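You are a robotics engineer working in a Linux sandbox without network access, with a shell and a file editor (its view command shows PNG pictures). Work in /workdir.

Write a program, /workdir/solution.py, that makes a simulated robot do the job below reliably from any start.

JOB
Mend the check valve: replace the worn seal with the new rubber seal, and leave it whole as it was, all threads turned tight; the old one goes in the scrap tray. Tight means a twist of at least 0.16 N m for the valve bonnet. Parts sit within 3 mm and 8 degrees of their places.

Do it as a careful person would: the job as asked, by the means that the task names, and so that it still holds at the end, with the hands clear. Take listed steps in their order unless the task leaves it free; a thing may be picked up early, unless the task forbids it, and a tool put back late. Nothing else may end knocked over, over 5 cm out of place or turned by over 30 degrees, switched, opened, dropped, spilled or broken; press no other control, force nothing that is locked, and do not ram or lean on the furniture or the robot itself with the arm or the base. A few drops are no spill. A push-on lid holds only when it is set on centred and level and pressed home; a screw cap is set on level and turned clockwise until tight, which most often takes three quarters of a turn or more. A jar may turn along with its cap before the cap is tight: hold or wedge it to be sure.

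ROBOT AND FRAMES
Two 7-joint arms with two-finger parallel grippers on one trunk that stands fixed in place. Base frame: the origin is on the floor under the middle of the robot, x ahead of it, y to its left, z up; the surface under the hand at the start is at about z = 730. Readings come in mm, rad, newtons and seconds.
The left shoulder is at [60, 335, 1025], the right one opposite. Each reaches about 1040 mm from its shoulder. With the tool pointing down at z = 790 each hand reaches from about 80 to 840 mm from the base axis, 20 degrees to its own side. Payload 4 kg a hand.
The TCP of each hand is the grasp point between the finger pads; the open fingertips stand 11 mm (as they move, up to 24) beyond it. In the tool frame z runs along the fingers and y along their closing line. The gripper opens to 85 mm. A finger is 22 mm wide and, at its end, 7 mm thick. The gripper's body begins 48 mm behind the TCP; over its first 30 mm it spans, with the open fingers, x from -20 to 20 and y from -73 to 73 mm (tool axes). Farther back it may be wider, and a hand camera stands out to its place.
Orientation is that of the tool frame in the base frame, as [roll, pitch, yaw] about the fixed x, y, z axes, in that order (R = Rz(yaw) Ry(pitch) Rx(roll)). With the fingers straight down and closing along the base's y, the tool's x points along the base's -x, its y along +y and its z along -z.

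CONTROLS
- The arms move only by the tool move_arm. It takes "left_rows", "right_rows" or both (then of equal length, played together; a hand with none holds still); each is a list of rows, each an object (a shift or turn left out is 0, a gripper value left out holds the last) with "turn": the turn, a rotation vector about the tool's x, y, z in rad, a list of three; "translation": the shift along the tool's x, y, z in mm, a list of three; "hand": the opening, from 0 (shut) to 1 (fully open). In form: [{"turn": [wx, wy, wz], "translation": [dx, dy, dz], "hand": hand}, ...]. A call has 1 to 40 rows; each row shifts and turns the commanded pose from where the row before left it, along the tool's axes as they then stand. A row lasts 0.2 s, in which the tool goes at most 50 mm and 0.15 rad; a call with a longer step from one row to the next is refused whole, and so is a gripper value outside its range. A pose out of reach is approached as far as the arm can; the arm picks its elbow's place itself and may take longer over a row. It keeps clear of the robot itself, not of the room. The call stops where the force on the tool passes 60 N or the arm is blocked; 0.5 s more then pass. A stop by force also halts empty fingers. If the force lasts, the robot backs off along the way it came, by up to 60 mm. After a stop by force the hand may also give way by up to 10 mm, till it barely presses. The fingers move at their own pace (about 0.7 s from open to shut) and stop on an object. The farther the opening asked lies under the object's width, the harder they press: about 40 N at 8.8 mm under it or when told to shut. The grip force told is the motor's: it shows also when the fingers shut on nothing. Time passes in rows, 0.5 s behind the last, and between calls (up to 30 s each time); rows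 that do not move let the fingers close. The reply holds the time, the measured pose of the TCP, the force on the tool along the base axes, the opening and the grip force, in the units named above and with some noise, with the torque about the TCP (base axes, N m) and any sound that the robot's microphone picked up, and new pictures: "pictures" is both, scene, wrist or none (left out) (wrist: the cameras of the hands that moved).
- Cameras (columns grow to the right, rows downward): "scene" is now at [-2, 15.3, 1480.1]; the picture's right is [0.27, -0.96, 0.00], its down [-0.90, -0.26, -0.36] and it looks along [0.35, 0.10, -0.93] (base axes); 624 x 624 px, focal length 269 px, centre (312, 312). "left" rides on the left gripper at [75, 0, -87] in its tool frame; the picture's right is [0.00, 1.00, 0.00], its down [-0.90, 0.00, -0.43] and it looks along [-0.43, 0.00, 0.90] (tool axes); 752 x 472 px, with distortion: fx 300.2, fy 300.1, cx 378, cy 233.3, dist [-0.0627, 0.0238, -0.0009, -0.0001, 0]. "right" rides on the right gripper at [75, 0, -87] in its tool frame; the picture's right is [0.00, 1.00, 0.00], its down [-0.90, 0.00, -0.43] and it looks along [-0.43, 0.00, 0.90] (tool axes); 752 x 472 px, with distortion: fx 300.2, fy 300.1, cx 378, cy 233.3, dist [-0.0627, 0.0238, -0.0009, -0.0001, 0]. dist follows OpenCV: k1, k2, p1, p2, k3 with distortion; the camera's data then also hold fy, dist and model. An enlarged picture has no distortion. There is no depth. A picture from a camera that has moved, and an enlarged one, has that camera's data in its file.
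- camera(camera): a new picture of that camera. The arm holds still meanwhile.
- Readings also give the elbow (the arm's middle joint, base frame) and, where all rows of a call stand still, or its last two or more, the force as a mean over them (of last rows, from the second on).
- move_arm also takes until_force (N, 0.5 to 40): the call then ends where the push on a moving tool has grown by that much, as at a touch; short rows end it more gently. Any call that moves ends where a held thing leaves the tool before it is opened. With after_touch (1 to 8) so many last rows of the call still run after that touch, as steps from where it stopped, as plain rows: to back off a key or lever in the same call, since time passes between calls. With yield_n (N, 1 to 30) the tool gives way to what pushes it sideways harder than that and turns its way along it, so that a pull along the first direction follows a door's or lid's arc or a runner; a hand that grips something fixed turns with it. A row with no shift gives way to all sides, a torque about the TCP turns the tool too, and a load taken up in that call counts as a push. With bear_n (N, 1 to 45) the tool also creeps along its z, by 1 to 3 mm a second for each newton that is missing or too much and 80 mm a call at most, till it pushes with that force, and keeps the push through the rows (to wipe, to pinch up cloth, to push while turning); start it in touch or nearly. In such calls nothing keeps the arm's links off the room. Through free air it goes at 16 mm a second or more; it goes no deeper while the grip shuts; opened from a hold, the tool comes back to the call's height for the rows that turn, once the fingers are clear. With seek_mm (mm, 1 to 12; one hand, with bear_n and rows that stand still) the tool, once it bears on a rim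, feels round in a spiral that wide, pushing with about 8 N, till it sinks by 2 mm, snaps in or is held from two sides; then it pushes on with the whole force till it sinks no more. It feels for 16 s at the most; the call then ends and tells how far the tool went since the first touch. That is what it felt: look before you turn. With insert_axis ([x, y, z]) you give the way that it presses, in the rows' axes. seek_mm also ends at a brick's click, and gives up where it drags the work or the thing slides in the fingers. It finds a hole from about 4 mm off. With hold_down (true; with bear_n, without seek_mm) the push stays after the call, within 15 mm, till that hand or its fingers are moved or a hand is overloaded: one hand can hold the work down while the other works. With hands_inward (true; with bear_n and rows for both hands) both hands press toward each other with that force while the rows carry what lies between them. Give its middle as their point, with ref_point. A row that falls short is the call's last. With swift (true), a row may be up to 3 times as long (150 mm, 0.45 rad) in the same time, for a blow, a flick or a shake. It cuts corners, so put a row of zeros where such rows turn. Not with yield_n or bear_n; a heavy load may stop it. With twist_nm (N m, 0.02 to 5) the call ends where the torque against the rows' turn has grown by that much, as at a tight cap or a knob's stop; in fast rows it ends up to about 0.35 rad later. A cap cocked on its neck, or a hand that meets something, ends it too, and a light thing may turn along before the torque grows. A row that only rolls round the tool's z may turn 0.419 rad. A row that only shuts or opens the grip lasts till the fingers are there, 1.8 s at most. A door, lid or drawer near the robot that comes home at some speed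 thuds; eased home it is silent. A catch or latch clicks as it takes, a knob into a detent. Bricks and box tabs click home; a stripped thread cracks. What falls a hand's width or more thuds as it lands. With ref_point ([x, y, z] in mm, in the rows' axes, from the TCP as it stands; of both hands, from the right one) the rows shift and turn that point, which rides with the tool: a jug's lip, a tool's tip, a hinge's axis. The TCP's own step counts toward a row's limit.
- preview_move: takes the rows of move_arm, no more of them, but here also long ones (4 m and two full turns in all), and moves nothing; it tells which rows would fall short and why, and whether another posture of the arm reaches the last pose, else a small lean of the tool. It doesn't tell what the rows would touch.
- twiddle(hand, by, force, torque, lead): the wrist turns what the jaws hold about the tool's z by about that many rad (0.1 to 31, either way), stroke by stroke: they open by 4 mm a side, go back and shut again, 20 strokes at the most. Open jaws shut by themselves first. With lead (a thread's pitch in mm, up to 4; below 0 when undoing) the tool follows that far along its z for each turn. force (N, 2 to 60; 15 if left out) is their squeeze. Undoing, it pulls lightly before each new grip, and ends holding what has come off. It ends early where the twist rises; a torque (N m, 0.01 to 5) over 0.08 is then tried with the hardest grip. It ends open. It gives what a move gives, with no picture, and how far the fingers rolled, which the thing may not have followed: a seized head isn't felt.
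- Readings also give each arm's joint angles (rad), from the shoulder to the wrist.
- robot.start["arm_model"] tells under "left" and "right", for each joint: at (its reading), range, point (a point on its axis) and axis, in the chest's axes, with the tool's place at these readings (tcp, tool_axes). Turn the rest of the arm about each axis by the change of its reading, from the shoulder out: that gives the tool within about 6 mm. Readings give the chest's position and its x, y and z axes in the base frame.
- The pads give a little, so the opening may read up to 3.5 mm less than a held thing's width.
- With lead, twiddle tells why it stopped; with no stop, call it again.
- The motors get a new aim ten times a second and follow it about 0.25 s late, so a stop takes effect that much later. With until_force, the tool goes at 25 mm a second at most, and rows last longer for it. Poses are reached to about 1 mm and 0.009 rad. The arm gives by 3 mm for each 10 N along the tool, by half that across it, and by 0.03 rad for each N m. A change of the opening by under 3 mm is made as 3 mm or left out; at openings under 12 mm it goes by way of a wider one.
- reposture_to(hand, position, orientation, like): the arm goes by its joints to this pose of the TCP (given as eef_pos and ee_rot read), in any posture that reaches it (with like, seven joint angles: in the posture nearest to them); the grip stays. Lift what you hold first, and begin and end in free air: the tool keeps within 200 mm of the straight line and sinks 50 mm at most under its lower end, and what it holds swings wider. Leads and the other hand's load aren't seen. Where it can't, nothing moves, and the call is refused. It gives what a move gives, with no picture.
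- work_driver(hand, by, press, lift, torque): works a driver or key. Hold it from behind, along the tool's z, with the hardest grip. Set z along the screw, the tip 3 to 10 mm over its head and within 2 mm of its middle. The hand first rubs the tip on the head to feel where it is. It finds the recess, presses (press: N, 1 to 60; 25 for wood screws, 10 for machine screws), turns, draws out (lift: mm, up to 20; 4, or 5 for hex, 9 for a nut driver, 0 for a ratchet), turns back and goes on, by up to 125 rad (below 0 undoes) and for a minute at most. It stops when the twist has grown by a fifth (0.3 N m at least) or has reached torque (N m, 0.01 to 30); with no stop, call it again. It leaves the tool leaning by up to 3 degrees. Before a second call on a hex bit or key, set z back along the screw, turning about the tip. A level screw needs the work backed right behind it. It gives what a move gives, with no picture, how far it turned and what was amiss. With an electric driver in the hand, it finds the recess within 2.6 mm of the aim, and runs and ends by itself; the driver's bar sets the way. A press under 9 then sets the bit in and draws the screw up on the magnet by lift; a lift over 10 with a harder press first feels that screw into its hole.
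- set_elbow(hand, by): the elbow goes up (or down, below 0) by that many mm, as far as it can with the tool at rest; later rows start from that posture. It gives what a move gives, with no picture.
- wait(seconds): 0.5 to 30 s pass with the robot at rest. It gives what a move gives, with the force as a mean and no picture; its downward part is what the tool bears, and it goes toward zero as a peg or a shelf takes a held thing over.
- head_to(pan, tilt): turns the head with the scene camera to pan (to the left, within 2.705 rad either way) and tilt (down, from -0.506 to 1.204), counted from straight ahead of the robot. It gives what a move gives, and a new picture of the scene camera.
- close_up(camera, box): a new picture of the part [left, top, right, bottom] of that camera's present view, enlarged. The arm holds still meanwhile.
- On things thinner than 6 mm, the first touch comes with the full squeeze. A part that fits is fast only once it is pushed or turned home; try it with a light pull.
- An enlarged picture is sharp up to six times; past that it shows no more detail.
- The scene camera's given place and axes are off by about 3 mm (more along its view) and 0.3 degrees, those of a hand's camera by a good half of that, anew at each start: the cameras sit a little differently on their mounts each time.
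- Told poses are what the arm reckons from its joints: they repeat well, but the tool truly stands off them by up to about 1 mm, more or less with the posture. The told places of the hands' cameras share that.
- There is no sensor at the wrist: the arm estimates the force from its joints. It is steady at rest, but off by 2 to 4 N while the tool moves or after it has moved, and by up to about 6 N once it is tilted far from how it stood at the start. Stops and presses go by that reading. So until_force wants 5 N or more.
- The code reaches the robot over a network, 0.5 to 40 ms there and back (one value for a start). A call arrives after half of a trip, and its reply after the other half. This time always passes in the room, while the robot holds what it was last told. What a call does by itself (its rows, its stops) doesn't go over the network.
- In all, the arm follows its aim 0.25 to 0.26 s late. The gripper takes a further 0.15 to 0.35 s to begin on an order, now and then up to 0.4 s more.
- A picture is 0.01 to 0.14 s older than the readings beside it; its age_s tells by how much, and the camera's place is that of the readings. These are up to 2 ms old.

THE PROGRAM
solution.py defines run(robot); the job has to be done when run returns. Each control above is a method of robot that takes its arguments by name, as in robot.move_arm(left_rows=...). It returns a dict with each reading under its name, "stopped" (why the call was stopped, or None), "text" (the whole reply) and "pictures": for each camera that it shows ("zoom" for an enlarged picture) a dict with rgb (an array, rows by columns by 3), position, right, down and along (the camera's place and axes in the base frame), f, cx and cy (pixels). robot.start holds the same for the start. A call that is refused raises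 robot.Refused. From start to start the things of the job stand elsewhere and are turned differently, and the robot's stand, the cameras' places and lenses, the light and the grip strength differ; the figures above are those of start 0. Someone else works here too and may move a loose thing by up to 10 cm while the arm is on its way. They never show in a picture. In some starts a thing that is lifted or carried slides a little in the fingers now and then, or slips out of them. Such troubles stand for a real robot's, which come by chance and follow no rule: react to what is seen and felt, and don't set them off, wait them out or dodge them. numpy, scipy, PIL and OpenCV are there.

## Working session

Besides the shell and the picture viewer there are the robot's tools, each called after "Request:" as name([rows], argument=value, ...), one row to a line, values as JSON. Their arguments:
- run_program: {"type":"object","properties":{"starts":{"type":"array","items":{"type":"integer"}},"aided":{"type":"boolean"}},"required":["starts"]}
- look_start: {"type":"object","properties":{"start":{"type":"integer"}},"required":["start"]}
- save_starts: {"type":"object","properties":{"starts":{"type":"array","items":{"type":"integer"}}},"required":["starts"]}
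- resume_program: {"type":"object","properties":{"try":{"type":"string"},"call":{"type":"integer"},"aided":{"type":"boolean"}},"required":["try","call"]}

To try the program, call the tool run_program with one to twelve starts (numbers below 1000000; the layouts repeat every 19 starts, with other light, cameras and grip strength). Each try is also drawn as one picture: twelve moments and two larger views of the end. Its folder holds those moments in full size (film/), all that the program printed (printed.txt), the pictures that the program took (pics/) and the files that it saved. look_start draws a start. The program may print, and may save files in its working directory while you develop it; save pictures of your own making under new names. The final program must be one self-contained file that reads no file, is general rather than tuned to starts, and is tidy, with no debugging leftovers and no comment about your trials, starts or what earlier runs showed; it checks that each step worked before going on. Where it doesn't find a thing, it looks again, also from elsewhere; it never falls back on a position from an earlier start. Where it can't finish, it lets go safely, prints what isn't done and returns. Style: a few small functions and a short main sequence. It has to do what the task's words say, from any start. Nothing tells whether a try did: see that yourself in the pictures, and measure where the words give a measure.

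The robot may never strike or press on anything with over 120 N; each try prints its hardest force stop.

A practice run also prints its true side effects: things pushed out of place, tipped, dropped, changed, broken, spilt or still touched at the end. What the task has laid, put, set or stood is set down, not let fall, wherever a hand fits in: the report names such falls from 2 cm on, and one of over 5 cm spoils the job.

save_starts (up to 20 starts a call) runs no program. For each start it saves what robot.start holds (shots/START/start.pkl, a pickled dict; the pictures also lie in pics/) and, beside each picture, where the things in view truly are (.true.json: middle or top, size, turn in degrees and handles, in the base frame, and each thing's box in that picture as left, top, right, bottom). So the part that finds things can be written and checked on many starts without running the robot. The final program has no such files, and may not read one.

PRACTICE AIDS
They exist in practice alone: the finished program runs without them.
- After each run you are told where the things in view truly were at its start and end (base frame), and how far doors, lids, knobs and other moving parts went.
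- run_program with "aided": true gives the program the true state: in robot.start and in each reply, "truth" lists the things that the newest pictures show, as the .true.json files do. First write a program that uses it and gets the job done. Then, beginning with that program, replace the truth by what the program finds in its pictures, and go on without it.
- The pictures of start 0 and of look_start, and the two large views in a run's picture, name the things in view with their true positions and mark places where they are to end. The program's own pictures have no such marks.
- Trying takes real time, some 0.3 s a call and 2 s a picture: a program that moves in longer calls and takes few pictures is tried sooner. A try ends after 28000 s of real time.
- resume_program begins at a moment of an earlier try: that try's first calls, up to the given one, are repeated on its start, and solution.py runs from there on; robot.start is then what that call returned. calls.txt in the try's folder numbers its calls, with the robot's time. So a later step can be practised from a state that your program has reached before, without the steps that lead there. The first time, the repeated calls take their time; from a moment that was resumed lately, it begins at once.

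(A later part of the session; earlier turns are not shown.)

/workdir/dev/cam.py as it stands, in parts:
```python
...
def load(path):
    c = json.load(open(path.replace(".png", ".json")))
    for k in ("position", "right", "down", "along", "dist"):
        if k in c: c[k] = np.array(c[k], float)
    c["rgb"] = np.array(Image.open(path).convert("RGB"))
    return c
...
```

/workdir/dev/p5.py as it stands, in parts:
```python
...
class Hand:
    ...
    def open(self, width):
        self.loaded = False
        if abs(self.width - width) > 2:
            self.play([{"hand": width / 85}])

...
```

Request:
run_program(starts=[4012,4013,4014,4015,4016,4017,4018,4019,4020,4021,4022,4023])

```text
start 4012: the program ran to its end; ended at 286 s after 191 calls; force stops 0; side effects: none; picture: runs/035_start4012/film.png
truly, at the start (base frame, mm): rubber seal middle [501.0, -218.0, 734.0], turned 13.0 degrees; valve spring middle [510.0, 0.0, 830.0], turned -90.0 degrees; valve bonnet middle [510.0, 0.0, 827.0], turned -90.0 degrees; scrap top [500.0, 200.0, 734.0], turned -90.0 degrees; scrap tray middle [500.0, 200.0, 744.0], turned -90.0 degrees; check valve leaflet middle [715.0, 53.0, 863.0], turned -94.0 degrees; press lid middle [644.0, -316.0, 759.0], turned 4.0 degrees
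truly, at the end (base frame, mm): rubber seal middle [511.0, 0.0, 802.0], turned 15.0 degrees; valve disc middle [510.0, 0.0, 816.0], turned -90.0 degrees; valve spring middle [510.0, 0.0, 830.0], turned -90.0 degrees; valve bonnet middle [510.0, 0.0, 827.0], turned 26.0 degrees; worn seal middle [501.0, 200.0, 738.0], turned -90.0 degrees; scrap top [500.0, 200.0, 734.0], turned -90.0 degrees; check valve leaflet middle [715.0, 53.0, 863.0], turned -94.0 degrees; scrap tray middle [500.0, 200.0, 744.0], turned -90.0 degrees
The valve is mended.

start 4013: the program ran to its end; ended at 280 s after 191 calls; force stops 0; side effects: none; picture: runs/035_start4013/film.png
truly, at the start (base frame, mm): rubber seal middle [485.0, -124.0, 734.0], turned 96.0 degrees; valve spring middle [410.0, 0.0, 830.0], turned -90.0 degrees; valve bonnet middle [410.0, 0.0, 827.0], turned -90.0 degrees; scrap top [400.0, 200.0, 734.0], turned -90.0 degrees; scrap tray middle [400.0, 200.0, 744.0], turned -90.0 degrees; check valve leaflet middle [650.0, 45.0, 863.0], turned -90.0 degrees
truly, at the end (base frame, mm): rubber seal middle [410.0, 0.0, 802.0], turned 99.0 degrees; valve disc middle [410.0, 0.0, 816.0], turned -78.0 degrees; valve spring middle [410.0, 0.0, 830.0], turned -78.0 degrees; valve bonnet middle [410.0, 0.0, 827.0], turned 34.0 degrees; worn seal middle [403.0, 198.0, 738.0], turned -95.0 degrees; scrap top [400.0, 200.0, 734.0], turned -90.0 degrees; check valve leaflet middle [650.0, 45.0, 863.0], turned -90.0 degrees; scrap tray middle [400.0, 200.0, 744.0], turned -90.0 degrees
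The valve is mended.

start 4014: the program ran to its end; ended at 284 s after 192 calls; force stops 0; side effects: none; picture: runs/035_start4014/film.png
truly, at the start (base frame, mm): rubber seal middle [518.0, -149.0, 734.0], turned -77.0 degrees; valve spring middle [510.0, -50.0, 830.0], turned -90.0 degrees; valve bonnet middle [510.0, -50.0, 827.0], turned -90.0 degrees; scrap top [500.0, 150.0, 734.0], turned -90.0 degrees; scrap tray middle [500.0, 150.0, 744.0], turned -90.0 degrees; check valve leaflet middle [741.0, 0.0, 863.0], turned -89.0 degrees
truly, at the end (base frame, mm): rubber seal middle [510.0, -50.0, 802.0], turned -123.0 degrees; valve spring middle [510.0, -49.0, 830.0], turned -90.0 degrees; valve bonnet middle [510.0, -50.0, 827.0], turned 29.0 degrees; worn seal middle [502.0, 149.0, 738.0], turned -96.0 degrees; scrap top [500.0, 150.0, 734.0], turned -90.0 degrees; scrap tray middle [500.0, 150.0, 744.0], turned -90.0 degrees; check valve leaflet middle [741.0, 0.0, 863.0], turned -89.0 degrees
The valve is mended.

start 4015: the program ran to its end; ended at 300 s after 206 calls; force stops 0; side effects: none; picture: runs/035_start4015/film.png
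truly, at the start (base frame, mm): rubber seal middle [508.0, 123.0, 734.0], turned 52.0 degrees; valve spring middle [560.0, 50.0, 830.0], turned -90.0 degrees; valve bonnet middle [560.0, 50.0, 827.0], turned -90.0 degrees; scrap top [550.0, 250.0, 734.0], turned -90.0 degrees; scrap tray middle [550.0, 250.0, 744.0], turned -90.0 degrees
truly, at the end (base frame, mm): rubber seal middle [560.0, 51.0, 802.0], turned 77.0 degrees; valve spring middle [560.0, 51.0, 830.0], turned -90.0 degrees; valve bonnet middle [560.0, 50.0, 827.0], turned 28.0 degrees; worn seal middle [558.0, 250.0, 738.0], turned -90.0 degrees; scrap top [550.0, 243.0, 734.0], turned -90.0 degrees; check valve leaflet middle [772.0, 70.0, 863.0], turned -86.0 degrees
Setback: the fingers are empty
The valve is mended.

start 4016: the program ran to its end; ended at 301 s after 201 calls; force stops 0; side effects: none; picture: runs/035_start4016/film.png
truly, at the start (base frame, mm): rubber seal middle [389.0, -348.0, 734.0], turned -2.0 degrees; valve spring middle [410.0, -100.0, 830.0], turned -90.0 degrees; valve bonnet middle [410.0, -100.0, 827.0], turned -90.0 degrees; scrap top [400.0, 100.0, 734.0], turned -90.0 degrees; scrap tray middle [400.0, 100.0, 744.0], turned -90.0 degrees; check valve leaflet middle [635.0, -47.0, 863.0], turned -87.0 degrees; press lid middle [544.0, -416.0, 759.0], turned 4.0 degrees; hinge pin middle [510.0, -565.0, 737.0], turned 103.0 degrees; hinge pin middle [510.0, -620.0, 737.0], turned 103.0 degrees
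truly, at the end (base frame, mm): rubber seal middle [410.0, -100.0, 802.0], turned 17.0 degrees; valve disc middle [410.0, -100.0, 816.0], turned -84.0 degrees; valve spring middle [410.0, -100.0, 830.0], turned -82.0 degrees; valve bonnet middle [410.0, -100.0, 827.0], turned 33.0 degrees; worn seal middle [403.0, 100.0, 738.0], turned -91.0 degrees; scrap top [400.0, 100.0, 734.0], turned -90.0 degrees; check valve leaflet middle [635.0, -47.0, 863.0], turned -87.0 degrees; scrap tray middle [400.0, 100.0, 744.0], turned -90.0 degrees
Setback: the bonnet has moved
The valve is mended.

start 4017: the program ran to its end; ended at 278 s after 191 calls; force stops 0; side effects: none; picture: runs/035_start4017/film.png
truly, at the start (base frame, mm): rubber seal middle [349.0, -222.0, 734.0], turned -135.0 degrees; valve spring middle [410.0, 50.0, 830.0], turned -90.0 degrees; valve bonnet middle [410.0, 50.0, 827.0], turned -90.0 degrees; scrap top [400.0, 250.0, 734.0], turned -90.0 degrees; scrap tray middle [400.0, 250.0, 744.0], turned -90.0 degrees; check valve leaflet middle [585.0, 80.0, 863.0], turned -86.0 degrees; press lid middle [544.0, -266.0, 759.0], turned 4.0 degrees
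truly, at the end (base frame, mm): valve spring middle [410.0, 50.0, 830.0], turned -67.0 degrees; valve bonnet middle [410.0, 50.0, 827.0], turned 26.0 degrees; worn seal middle [402.0, 250.0, 738.0], turned -90.0 degrees; scrap top [400.0, 251.0, 734.0], turned -90.0 degrees; check valve leaflet middle [585.0, 80.0, 863.0], turned -86.0 degrees; press lid middle [544.0, -266.0, 759.0], turned 4.0 degrees
The valve is mended.

start 4018: the program ran to its end; ended at 278 s after 191 calls; force stops 0; side effects: none; picture: runs/035_start4018/film.png
truly, at the start (base frame, mm): rubber seal middle [428.0, 92.0, 734.0], turned 108.0 degrees; valve spring middle [410.0, 0.0, 830.0], turned -90.0 degrees; valve bonnet middle [410.0, 0.0, 827.0], turned -90.0 degrees; scrap top [400.0, 200.0, 734.0], turned -90.0 degrees; check valve leaflet middle [609.0, 31.0, 863.0], turned -86.0 degrees; scrap tray middle [400.0, 200.0, 744.0], turned -90.0 degrees; press lid middle [544.0, -316.0, 759.0], turned 4.0 degrees
truly, at the end (base frame, mm): rubber seal middle [410.0, 0.0, 802.0], turned 165.0 degrees; valve disc middle [411.0, 0.0, 816.0], turned -78.0 degrees; valve spring middle [411.0, -1.0, 830.0], turned -76.0 degrees; valve bonnet middle [410.0, 0.0, 827.0], turned 29.0 degrees; worn seal middle [403.0, 199.0, 738.0], turned -89.0 degrees; scrap top [400.0, 200.0, 734.0], turned -90.0 degrees; check valve leaflet middle [609.0, 31.0, 863.0], turned -86.0 degrees; scrap tray middle [400.0, 200.0, 744.0], turned -90.0 degrees
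The valve is mended.

start 4019: the program ran to its end; ended at 282 s after 191 calls; force stops 0; side effects: none; picture: runs/035_start4019/film.png
truly, at the start (base frame, mm): rubber seal middle [447.0, -92.0, 734.0], turned 49.0 degrees; valve spring middle [460.0, 0.0, 830.0], turned -90.0 degrees; valve bonnet middle [460.0, 0.0, 827.0], turned -90.0 degrees; scrap top [450.0, 200.0, 734.0], turned -90.0 degrees; scrap tray middle [450.0, 200.0, 744.0], turned -90.0 degrees; press lid middle [594.0, -316.0, 759.0], turned 4.0 degrees; check valve leaflet middle [694.0, 49.0, 863.0], turned -86.0 degrees
truly, at the end (base frame, mm): rubber seal middle [460.0, 1.0, 802.0], turned 15.0 degrees; valve disc middle [459.0, 0.0, 816.0], turned -56.0 degrees; valve spring middle [459.0, -1.0, 830.0], turned -58.0 degrees; valve bonnet middle [460.0, 0.0, 827.0], turned 26.0 degrees; worn seal middle [452.0, 201.0, 738.0], turned -90.0 degrees; scrap top [450.0, 201.0, 734.0], turned -90.0 degrees; check valve leaflet middle [694.0, 49.0, 863.0], turned -86.0 degrees; scrap tray middle [450.0, 201.0, 744.0], turned -90.0 degrees
The valve is mended.

start 4020: the program ran to its end; ended at 278 s after 191 calls; force stops 0; side effects: none; picture: runs/035_start4020/film.png
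truly, at the start (base frame, mm): rubber seal middle [497.0, -85.0, 734.0], turned -58.0 degrees; valve spring middle [460.0, 50.0, 830.0], turned -90.0 degrees; valve bonnet middle [460.0, 50.0, 827.0], turned -90.0 degrees; scrap top [450.0, 250.0, 734.0], turned -90.0 degrees; scrap tray middle [450.0, 250.0, 744.0], turned -90.0 degrees; check valve leaflet middle [679.0, 115.0, 863.0], turned -83.0 degrees; press lid middle [594.0, -266.0, 759.0], turned 4.0 degrees
truly, at the end (base frame, mm): rubber seal middle [460.0, 50.0, 802.0], turned -57.0 degrees; valve disc middle [460.0, 49.0, 816.0], turned -78.0 degrees; valve spring middle [460.0, 50.0, 830.0], turned -80.0 degrees; valve bonnet middle [460.0, 50.0, 827.0], turned 31.0 degrees; worn seal middle [452.0, 252.0, 738.0], turned -90.0 degrees; scrap top [450.0, 250.0, 734.0], turned -90.0 degrees; check valve leaflet middle [679.0, 115.0, 863.0], turned -83.0 degrees; press lid middle [594.0, -266.0, 759.0], turned 4.0 degrees
The valve is mended.

start 4021: the program ran to its end; ended at 286 s after 201 calls; force stops 0; side effects: none; picture: runs/035_start4021/film.png
truly, at the start (base frame, mm): rubber seal middle [453.0, -191.0, 734.0], turned 77.0 degrees; valve spring middle [460.0, -50.0, 830.0], turned -90.0 degrees; valve bonnet middle [460.0, -50.0, 827.0], turned -90.0 degrees; scrap top [450.0, 150.0, 734.0], turned -90.0 degrees; scrap tray middle [450.0, 150.0, 744.0], turned -90.0 degrees; check valve leaflet middle [647.0, -7.0, 863.0], turned -80.0 degrees; press lid middle [594.0, -366.0, 759.0], turned 4.0 degrees
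truly, at the end (base frame, mm): rubber seal middle [461.0, -50.0, 802.0], turned 76.0 degrees; valve spring middle [460.0, -50.0, 830.0], turned -113.0 degrees; valve bonnet middle [460.0, -50.0, 827.0], turned 31.0 degrees; worn seal middle [451.0, 150.0, 738.0], turned -96.0 degrees; scrap top [450.0, 150.0, 734.0], turned -90.0 degrees; check valve leaflet middle [647.0, -7.0, 863.0], turned -80.0 degrees; scrap tray middle [450.0, 150.0, 744.0], turned -90.0 degrees
Setback: the bonnet has moved
The valve is mended.

start 4022: the program ran to its end; ended at 309 s after 186 calls; force stops 0; side effects: none; picture: runs/035_start4022/film.png
truly, at the start (base frame, mm): rubber seal middle [449.0, -56.0, 734.0], turned -129.0 degrees; valve spring middle [510.0, 0.0, 830.0], turned -90.0 degrees; valve bonnet middle [510.0, 0.0, 827.0], turned -90.0 degrees; scrap top [500.0, 200.0, 734.0], turned -90.0 degrees; scrap tray middle [500.0, 200.0, 744.0], turned -90.0 degrees; check valve leaflet middle [680.0, 39.0, 863.0], turned -87.0 degrees; press lid middle [644.0, -316.0, 759.0], turned 4.0 degrees
truly, at the end (base frame, mm): rubber seal middle [510.0, 1.0, 802.0], turned -174.0 degrees; valve disc middle [510.0, 0.0, 816.0], turned -89.0 degrees; valve spring middle [510.0, 0.0, 830.0], turned -89.0 degrees; valve bonnet middle [510.0, 0.0, 827.0], turned 30.0 degrees; worn seal middle [504.0, 199.0, 738.0], turned -90.0 degrees; scrap top [500.0, 200.0, 734.0], turned -90.0 degrees; check valve leaflet middle [680.0, 39.0, 863.0], turned -87.0 degrees; scrap tray middle [500.0, 200.0, 744.0], turned -90.0 degrees
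The valve is mended.

start 4023: the program ran to its end; ended at 282 s after 191 calls; force stops 0; side effects: none; picture: runs/035_start4023/film.png
truly, at the start (base frame, mm): rubber seal middle [386.0, -134.0, 734.0], turned 10.0 degrees; valve spring middle [460.0, 0.0, 830.0], turned -90.0 degrees; valve bonnet middle [460.0, 0.0, 827.0], turned -90.0 degrees; scrap top [450.0, 200.0, 734.0], turned -90.0 degrees; scrap tray middle [450.0, 200.0, 744.0], turned -90.0 degrees; check valve leaflet middle [644.0, 75.0, 863.0], turned -92.0 degrees; press lid middle [594.0, -316.0, 759.0], turned 4.0 degrees
truly, at the end (base frame, mm): rubber seal middle [460.0, 1.0, 802.0], turned 16.0 degrees; valve spring middle [460.0, 1.0, 830.0], turned -121.0 degrees; valve bonnet middle [460.0, 0.0, 827.0], turned 31.0 degrees; worn seal middle [452.0, 199.0, 738.0], turned -90.0 degrees; scrap top [450.0, 200.0, 734.0], turned -90.0 degrees; check valve leaflet middle [644.0, 75.0, 863.0], turned -92.0 degrees; scrap tray middle [450.0, 200.0, 744.0], turned -90.0 degrees
The valve is mended.
```

```bash
cd /workdir && python3 - <<'E'
import json,glob,numpy as np,cv2
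for r in ('034_start4003',):
    fs=sorted(glob.glob(f'runs/{r}/pics/*_zoom.png'))
    tiles=[]
    for f in fs[4:34]:
        im=cv2.resize(cv2.imread(f),(251,157)); c=json.load(open(f.replace('.png','.json')))
        cv2.putText(im,f[-12:-9]+' z%d'%(c['position'][2]-87),(4,16),0,0.55,(0,0,255),2); tiles.append(im)
    while len(tiles)%6: tiles.append(tiles[0]*0)
    cv2.imwrite('/tmp/z.png',np.vstack([np.hstack(tiles[i:i+6]) for i in range(0,len(tiles),6)]))
E
```

```text
(no output)
```

View /tmp/z.png

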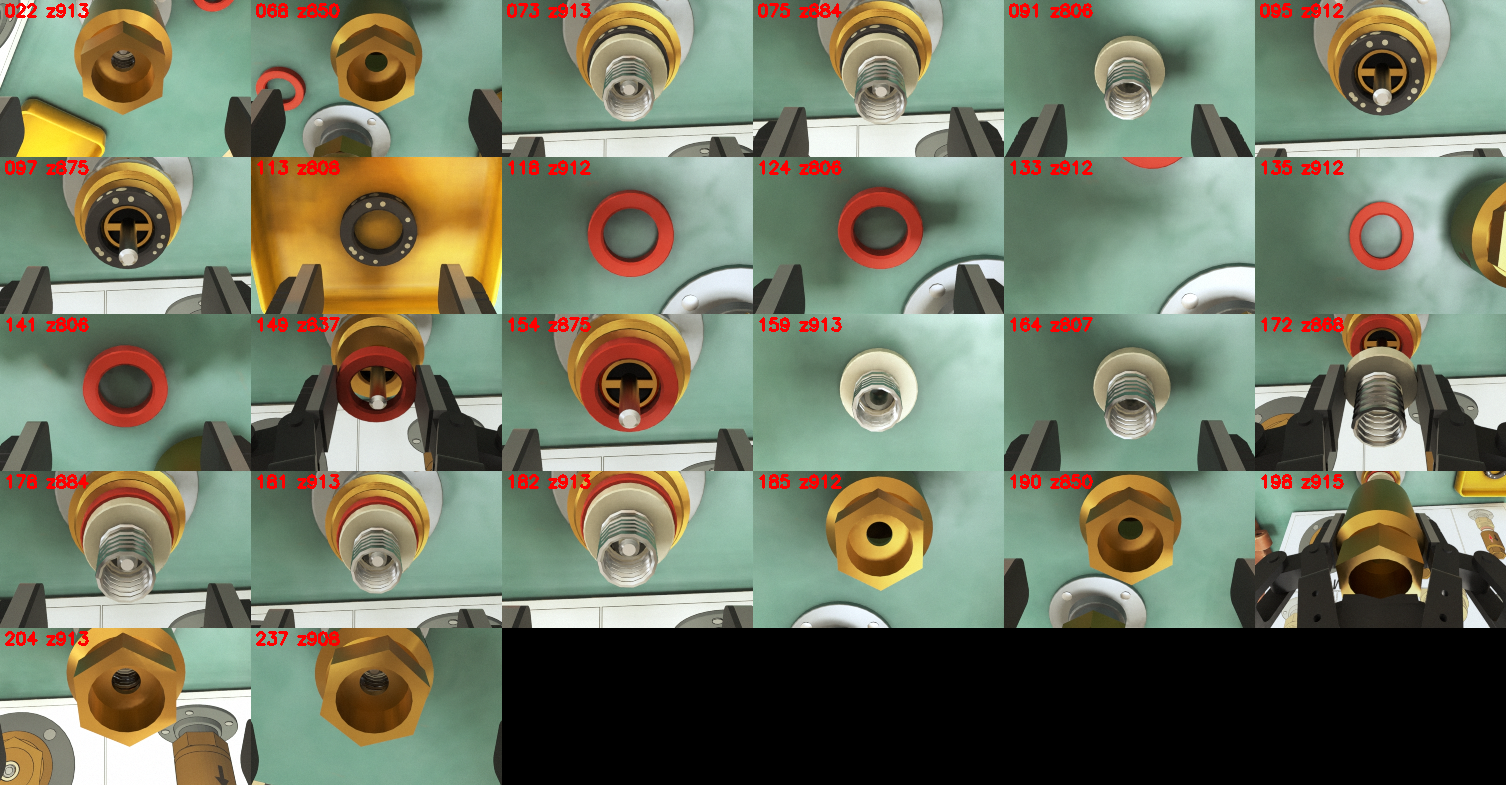

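```bash
cd /workdir && python3 - <<'E'
import json,glob,numpy as np,cv2,re
tiles=[]
for d in sorted(glob.glob('runs/03[45]_start*')):
    fs=sorted(glob.glob(d+'/pics/*_zoom.png')); n=[int(f[-12:-9]) for f in fs]
    C=[json.load(open(f.replace('.png','.json'))) for f in fs]
    k=[i for i in range(1,len(fs)) if n[i]==n[i-1]+1 and abs(C[i]['position'][2]-999)<3][0]
    im=cv2.resize(cv2.imread(fs[k]),(251,157)); cv2.putText(im,d[-4:],(4,150),0,0.6,(0,0,255),2); tiles.append(im)
for f in sorted(glob.glob('runs/035_start4015/pics/*_zoom.png'))[10:22]:
    im=cv2.resize(cv2.imread(f),(251,157)); cv2.putText(im,'4015 #'+f[-12:-9],(4,150),0,0.6,(255,0,0),2); tiles.append(im)
cv2.imwrite('/tmp/z.png',np.vstack([np.hstack(tiles[i:i+6]) for i in range(0,len(tiles),6)]))
E
cmp solution.py dev/p5.py && cmp solution.py runs/035_start4023/solution.py && echo "final = tested"; cat runs/03[45]*/printed.txt | sort | uniq -c
```

```text
final = tested
      2 Setback: the bonnet has moved
      1 Setback: the disc does not go down
      2 Setback: the fingers are empty
     24 The valve is mended.
```

View /tmp/z.png

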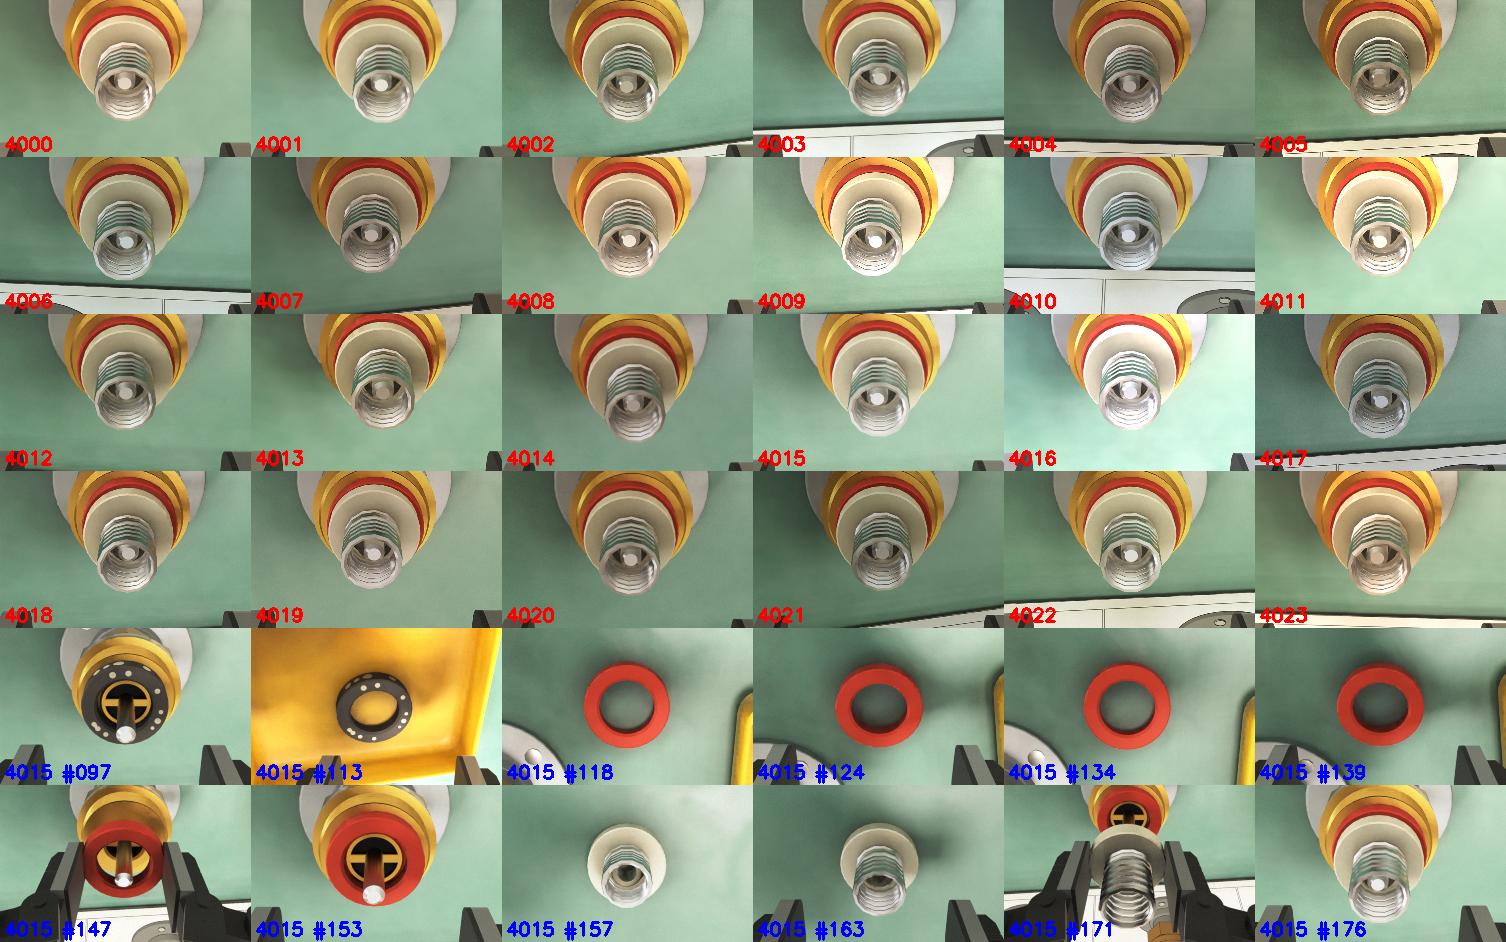

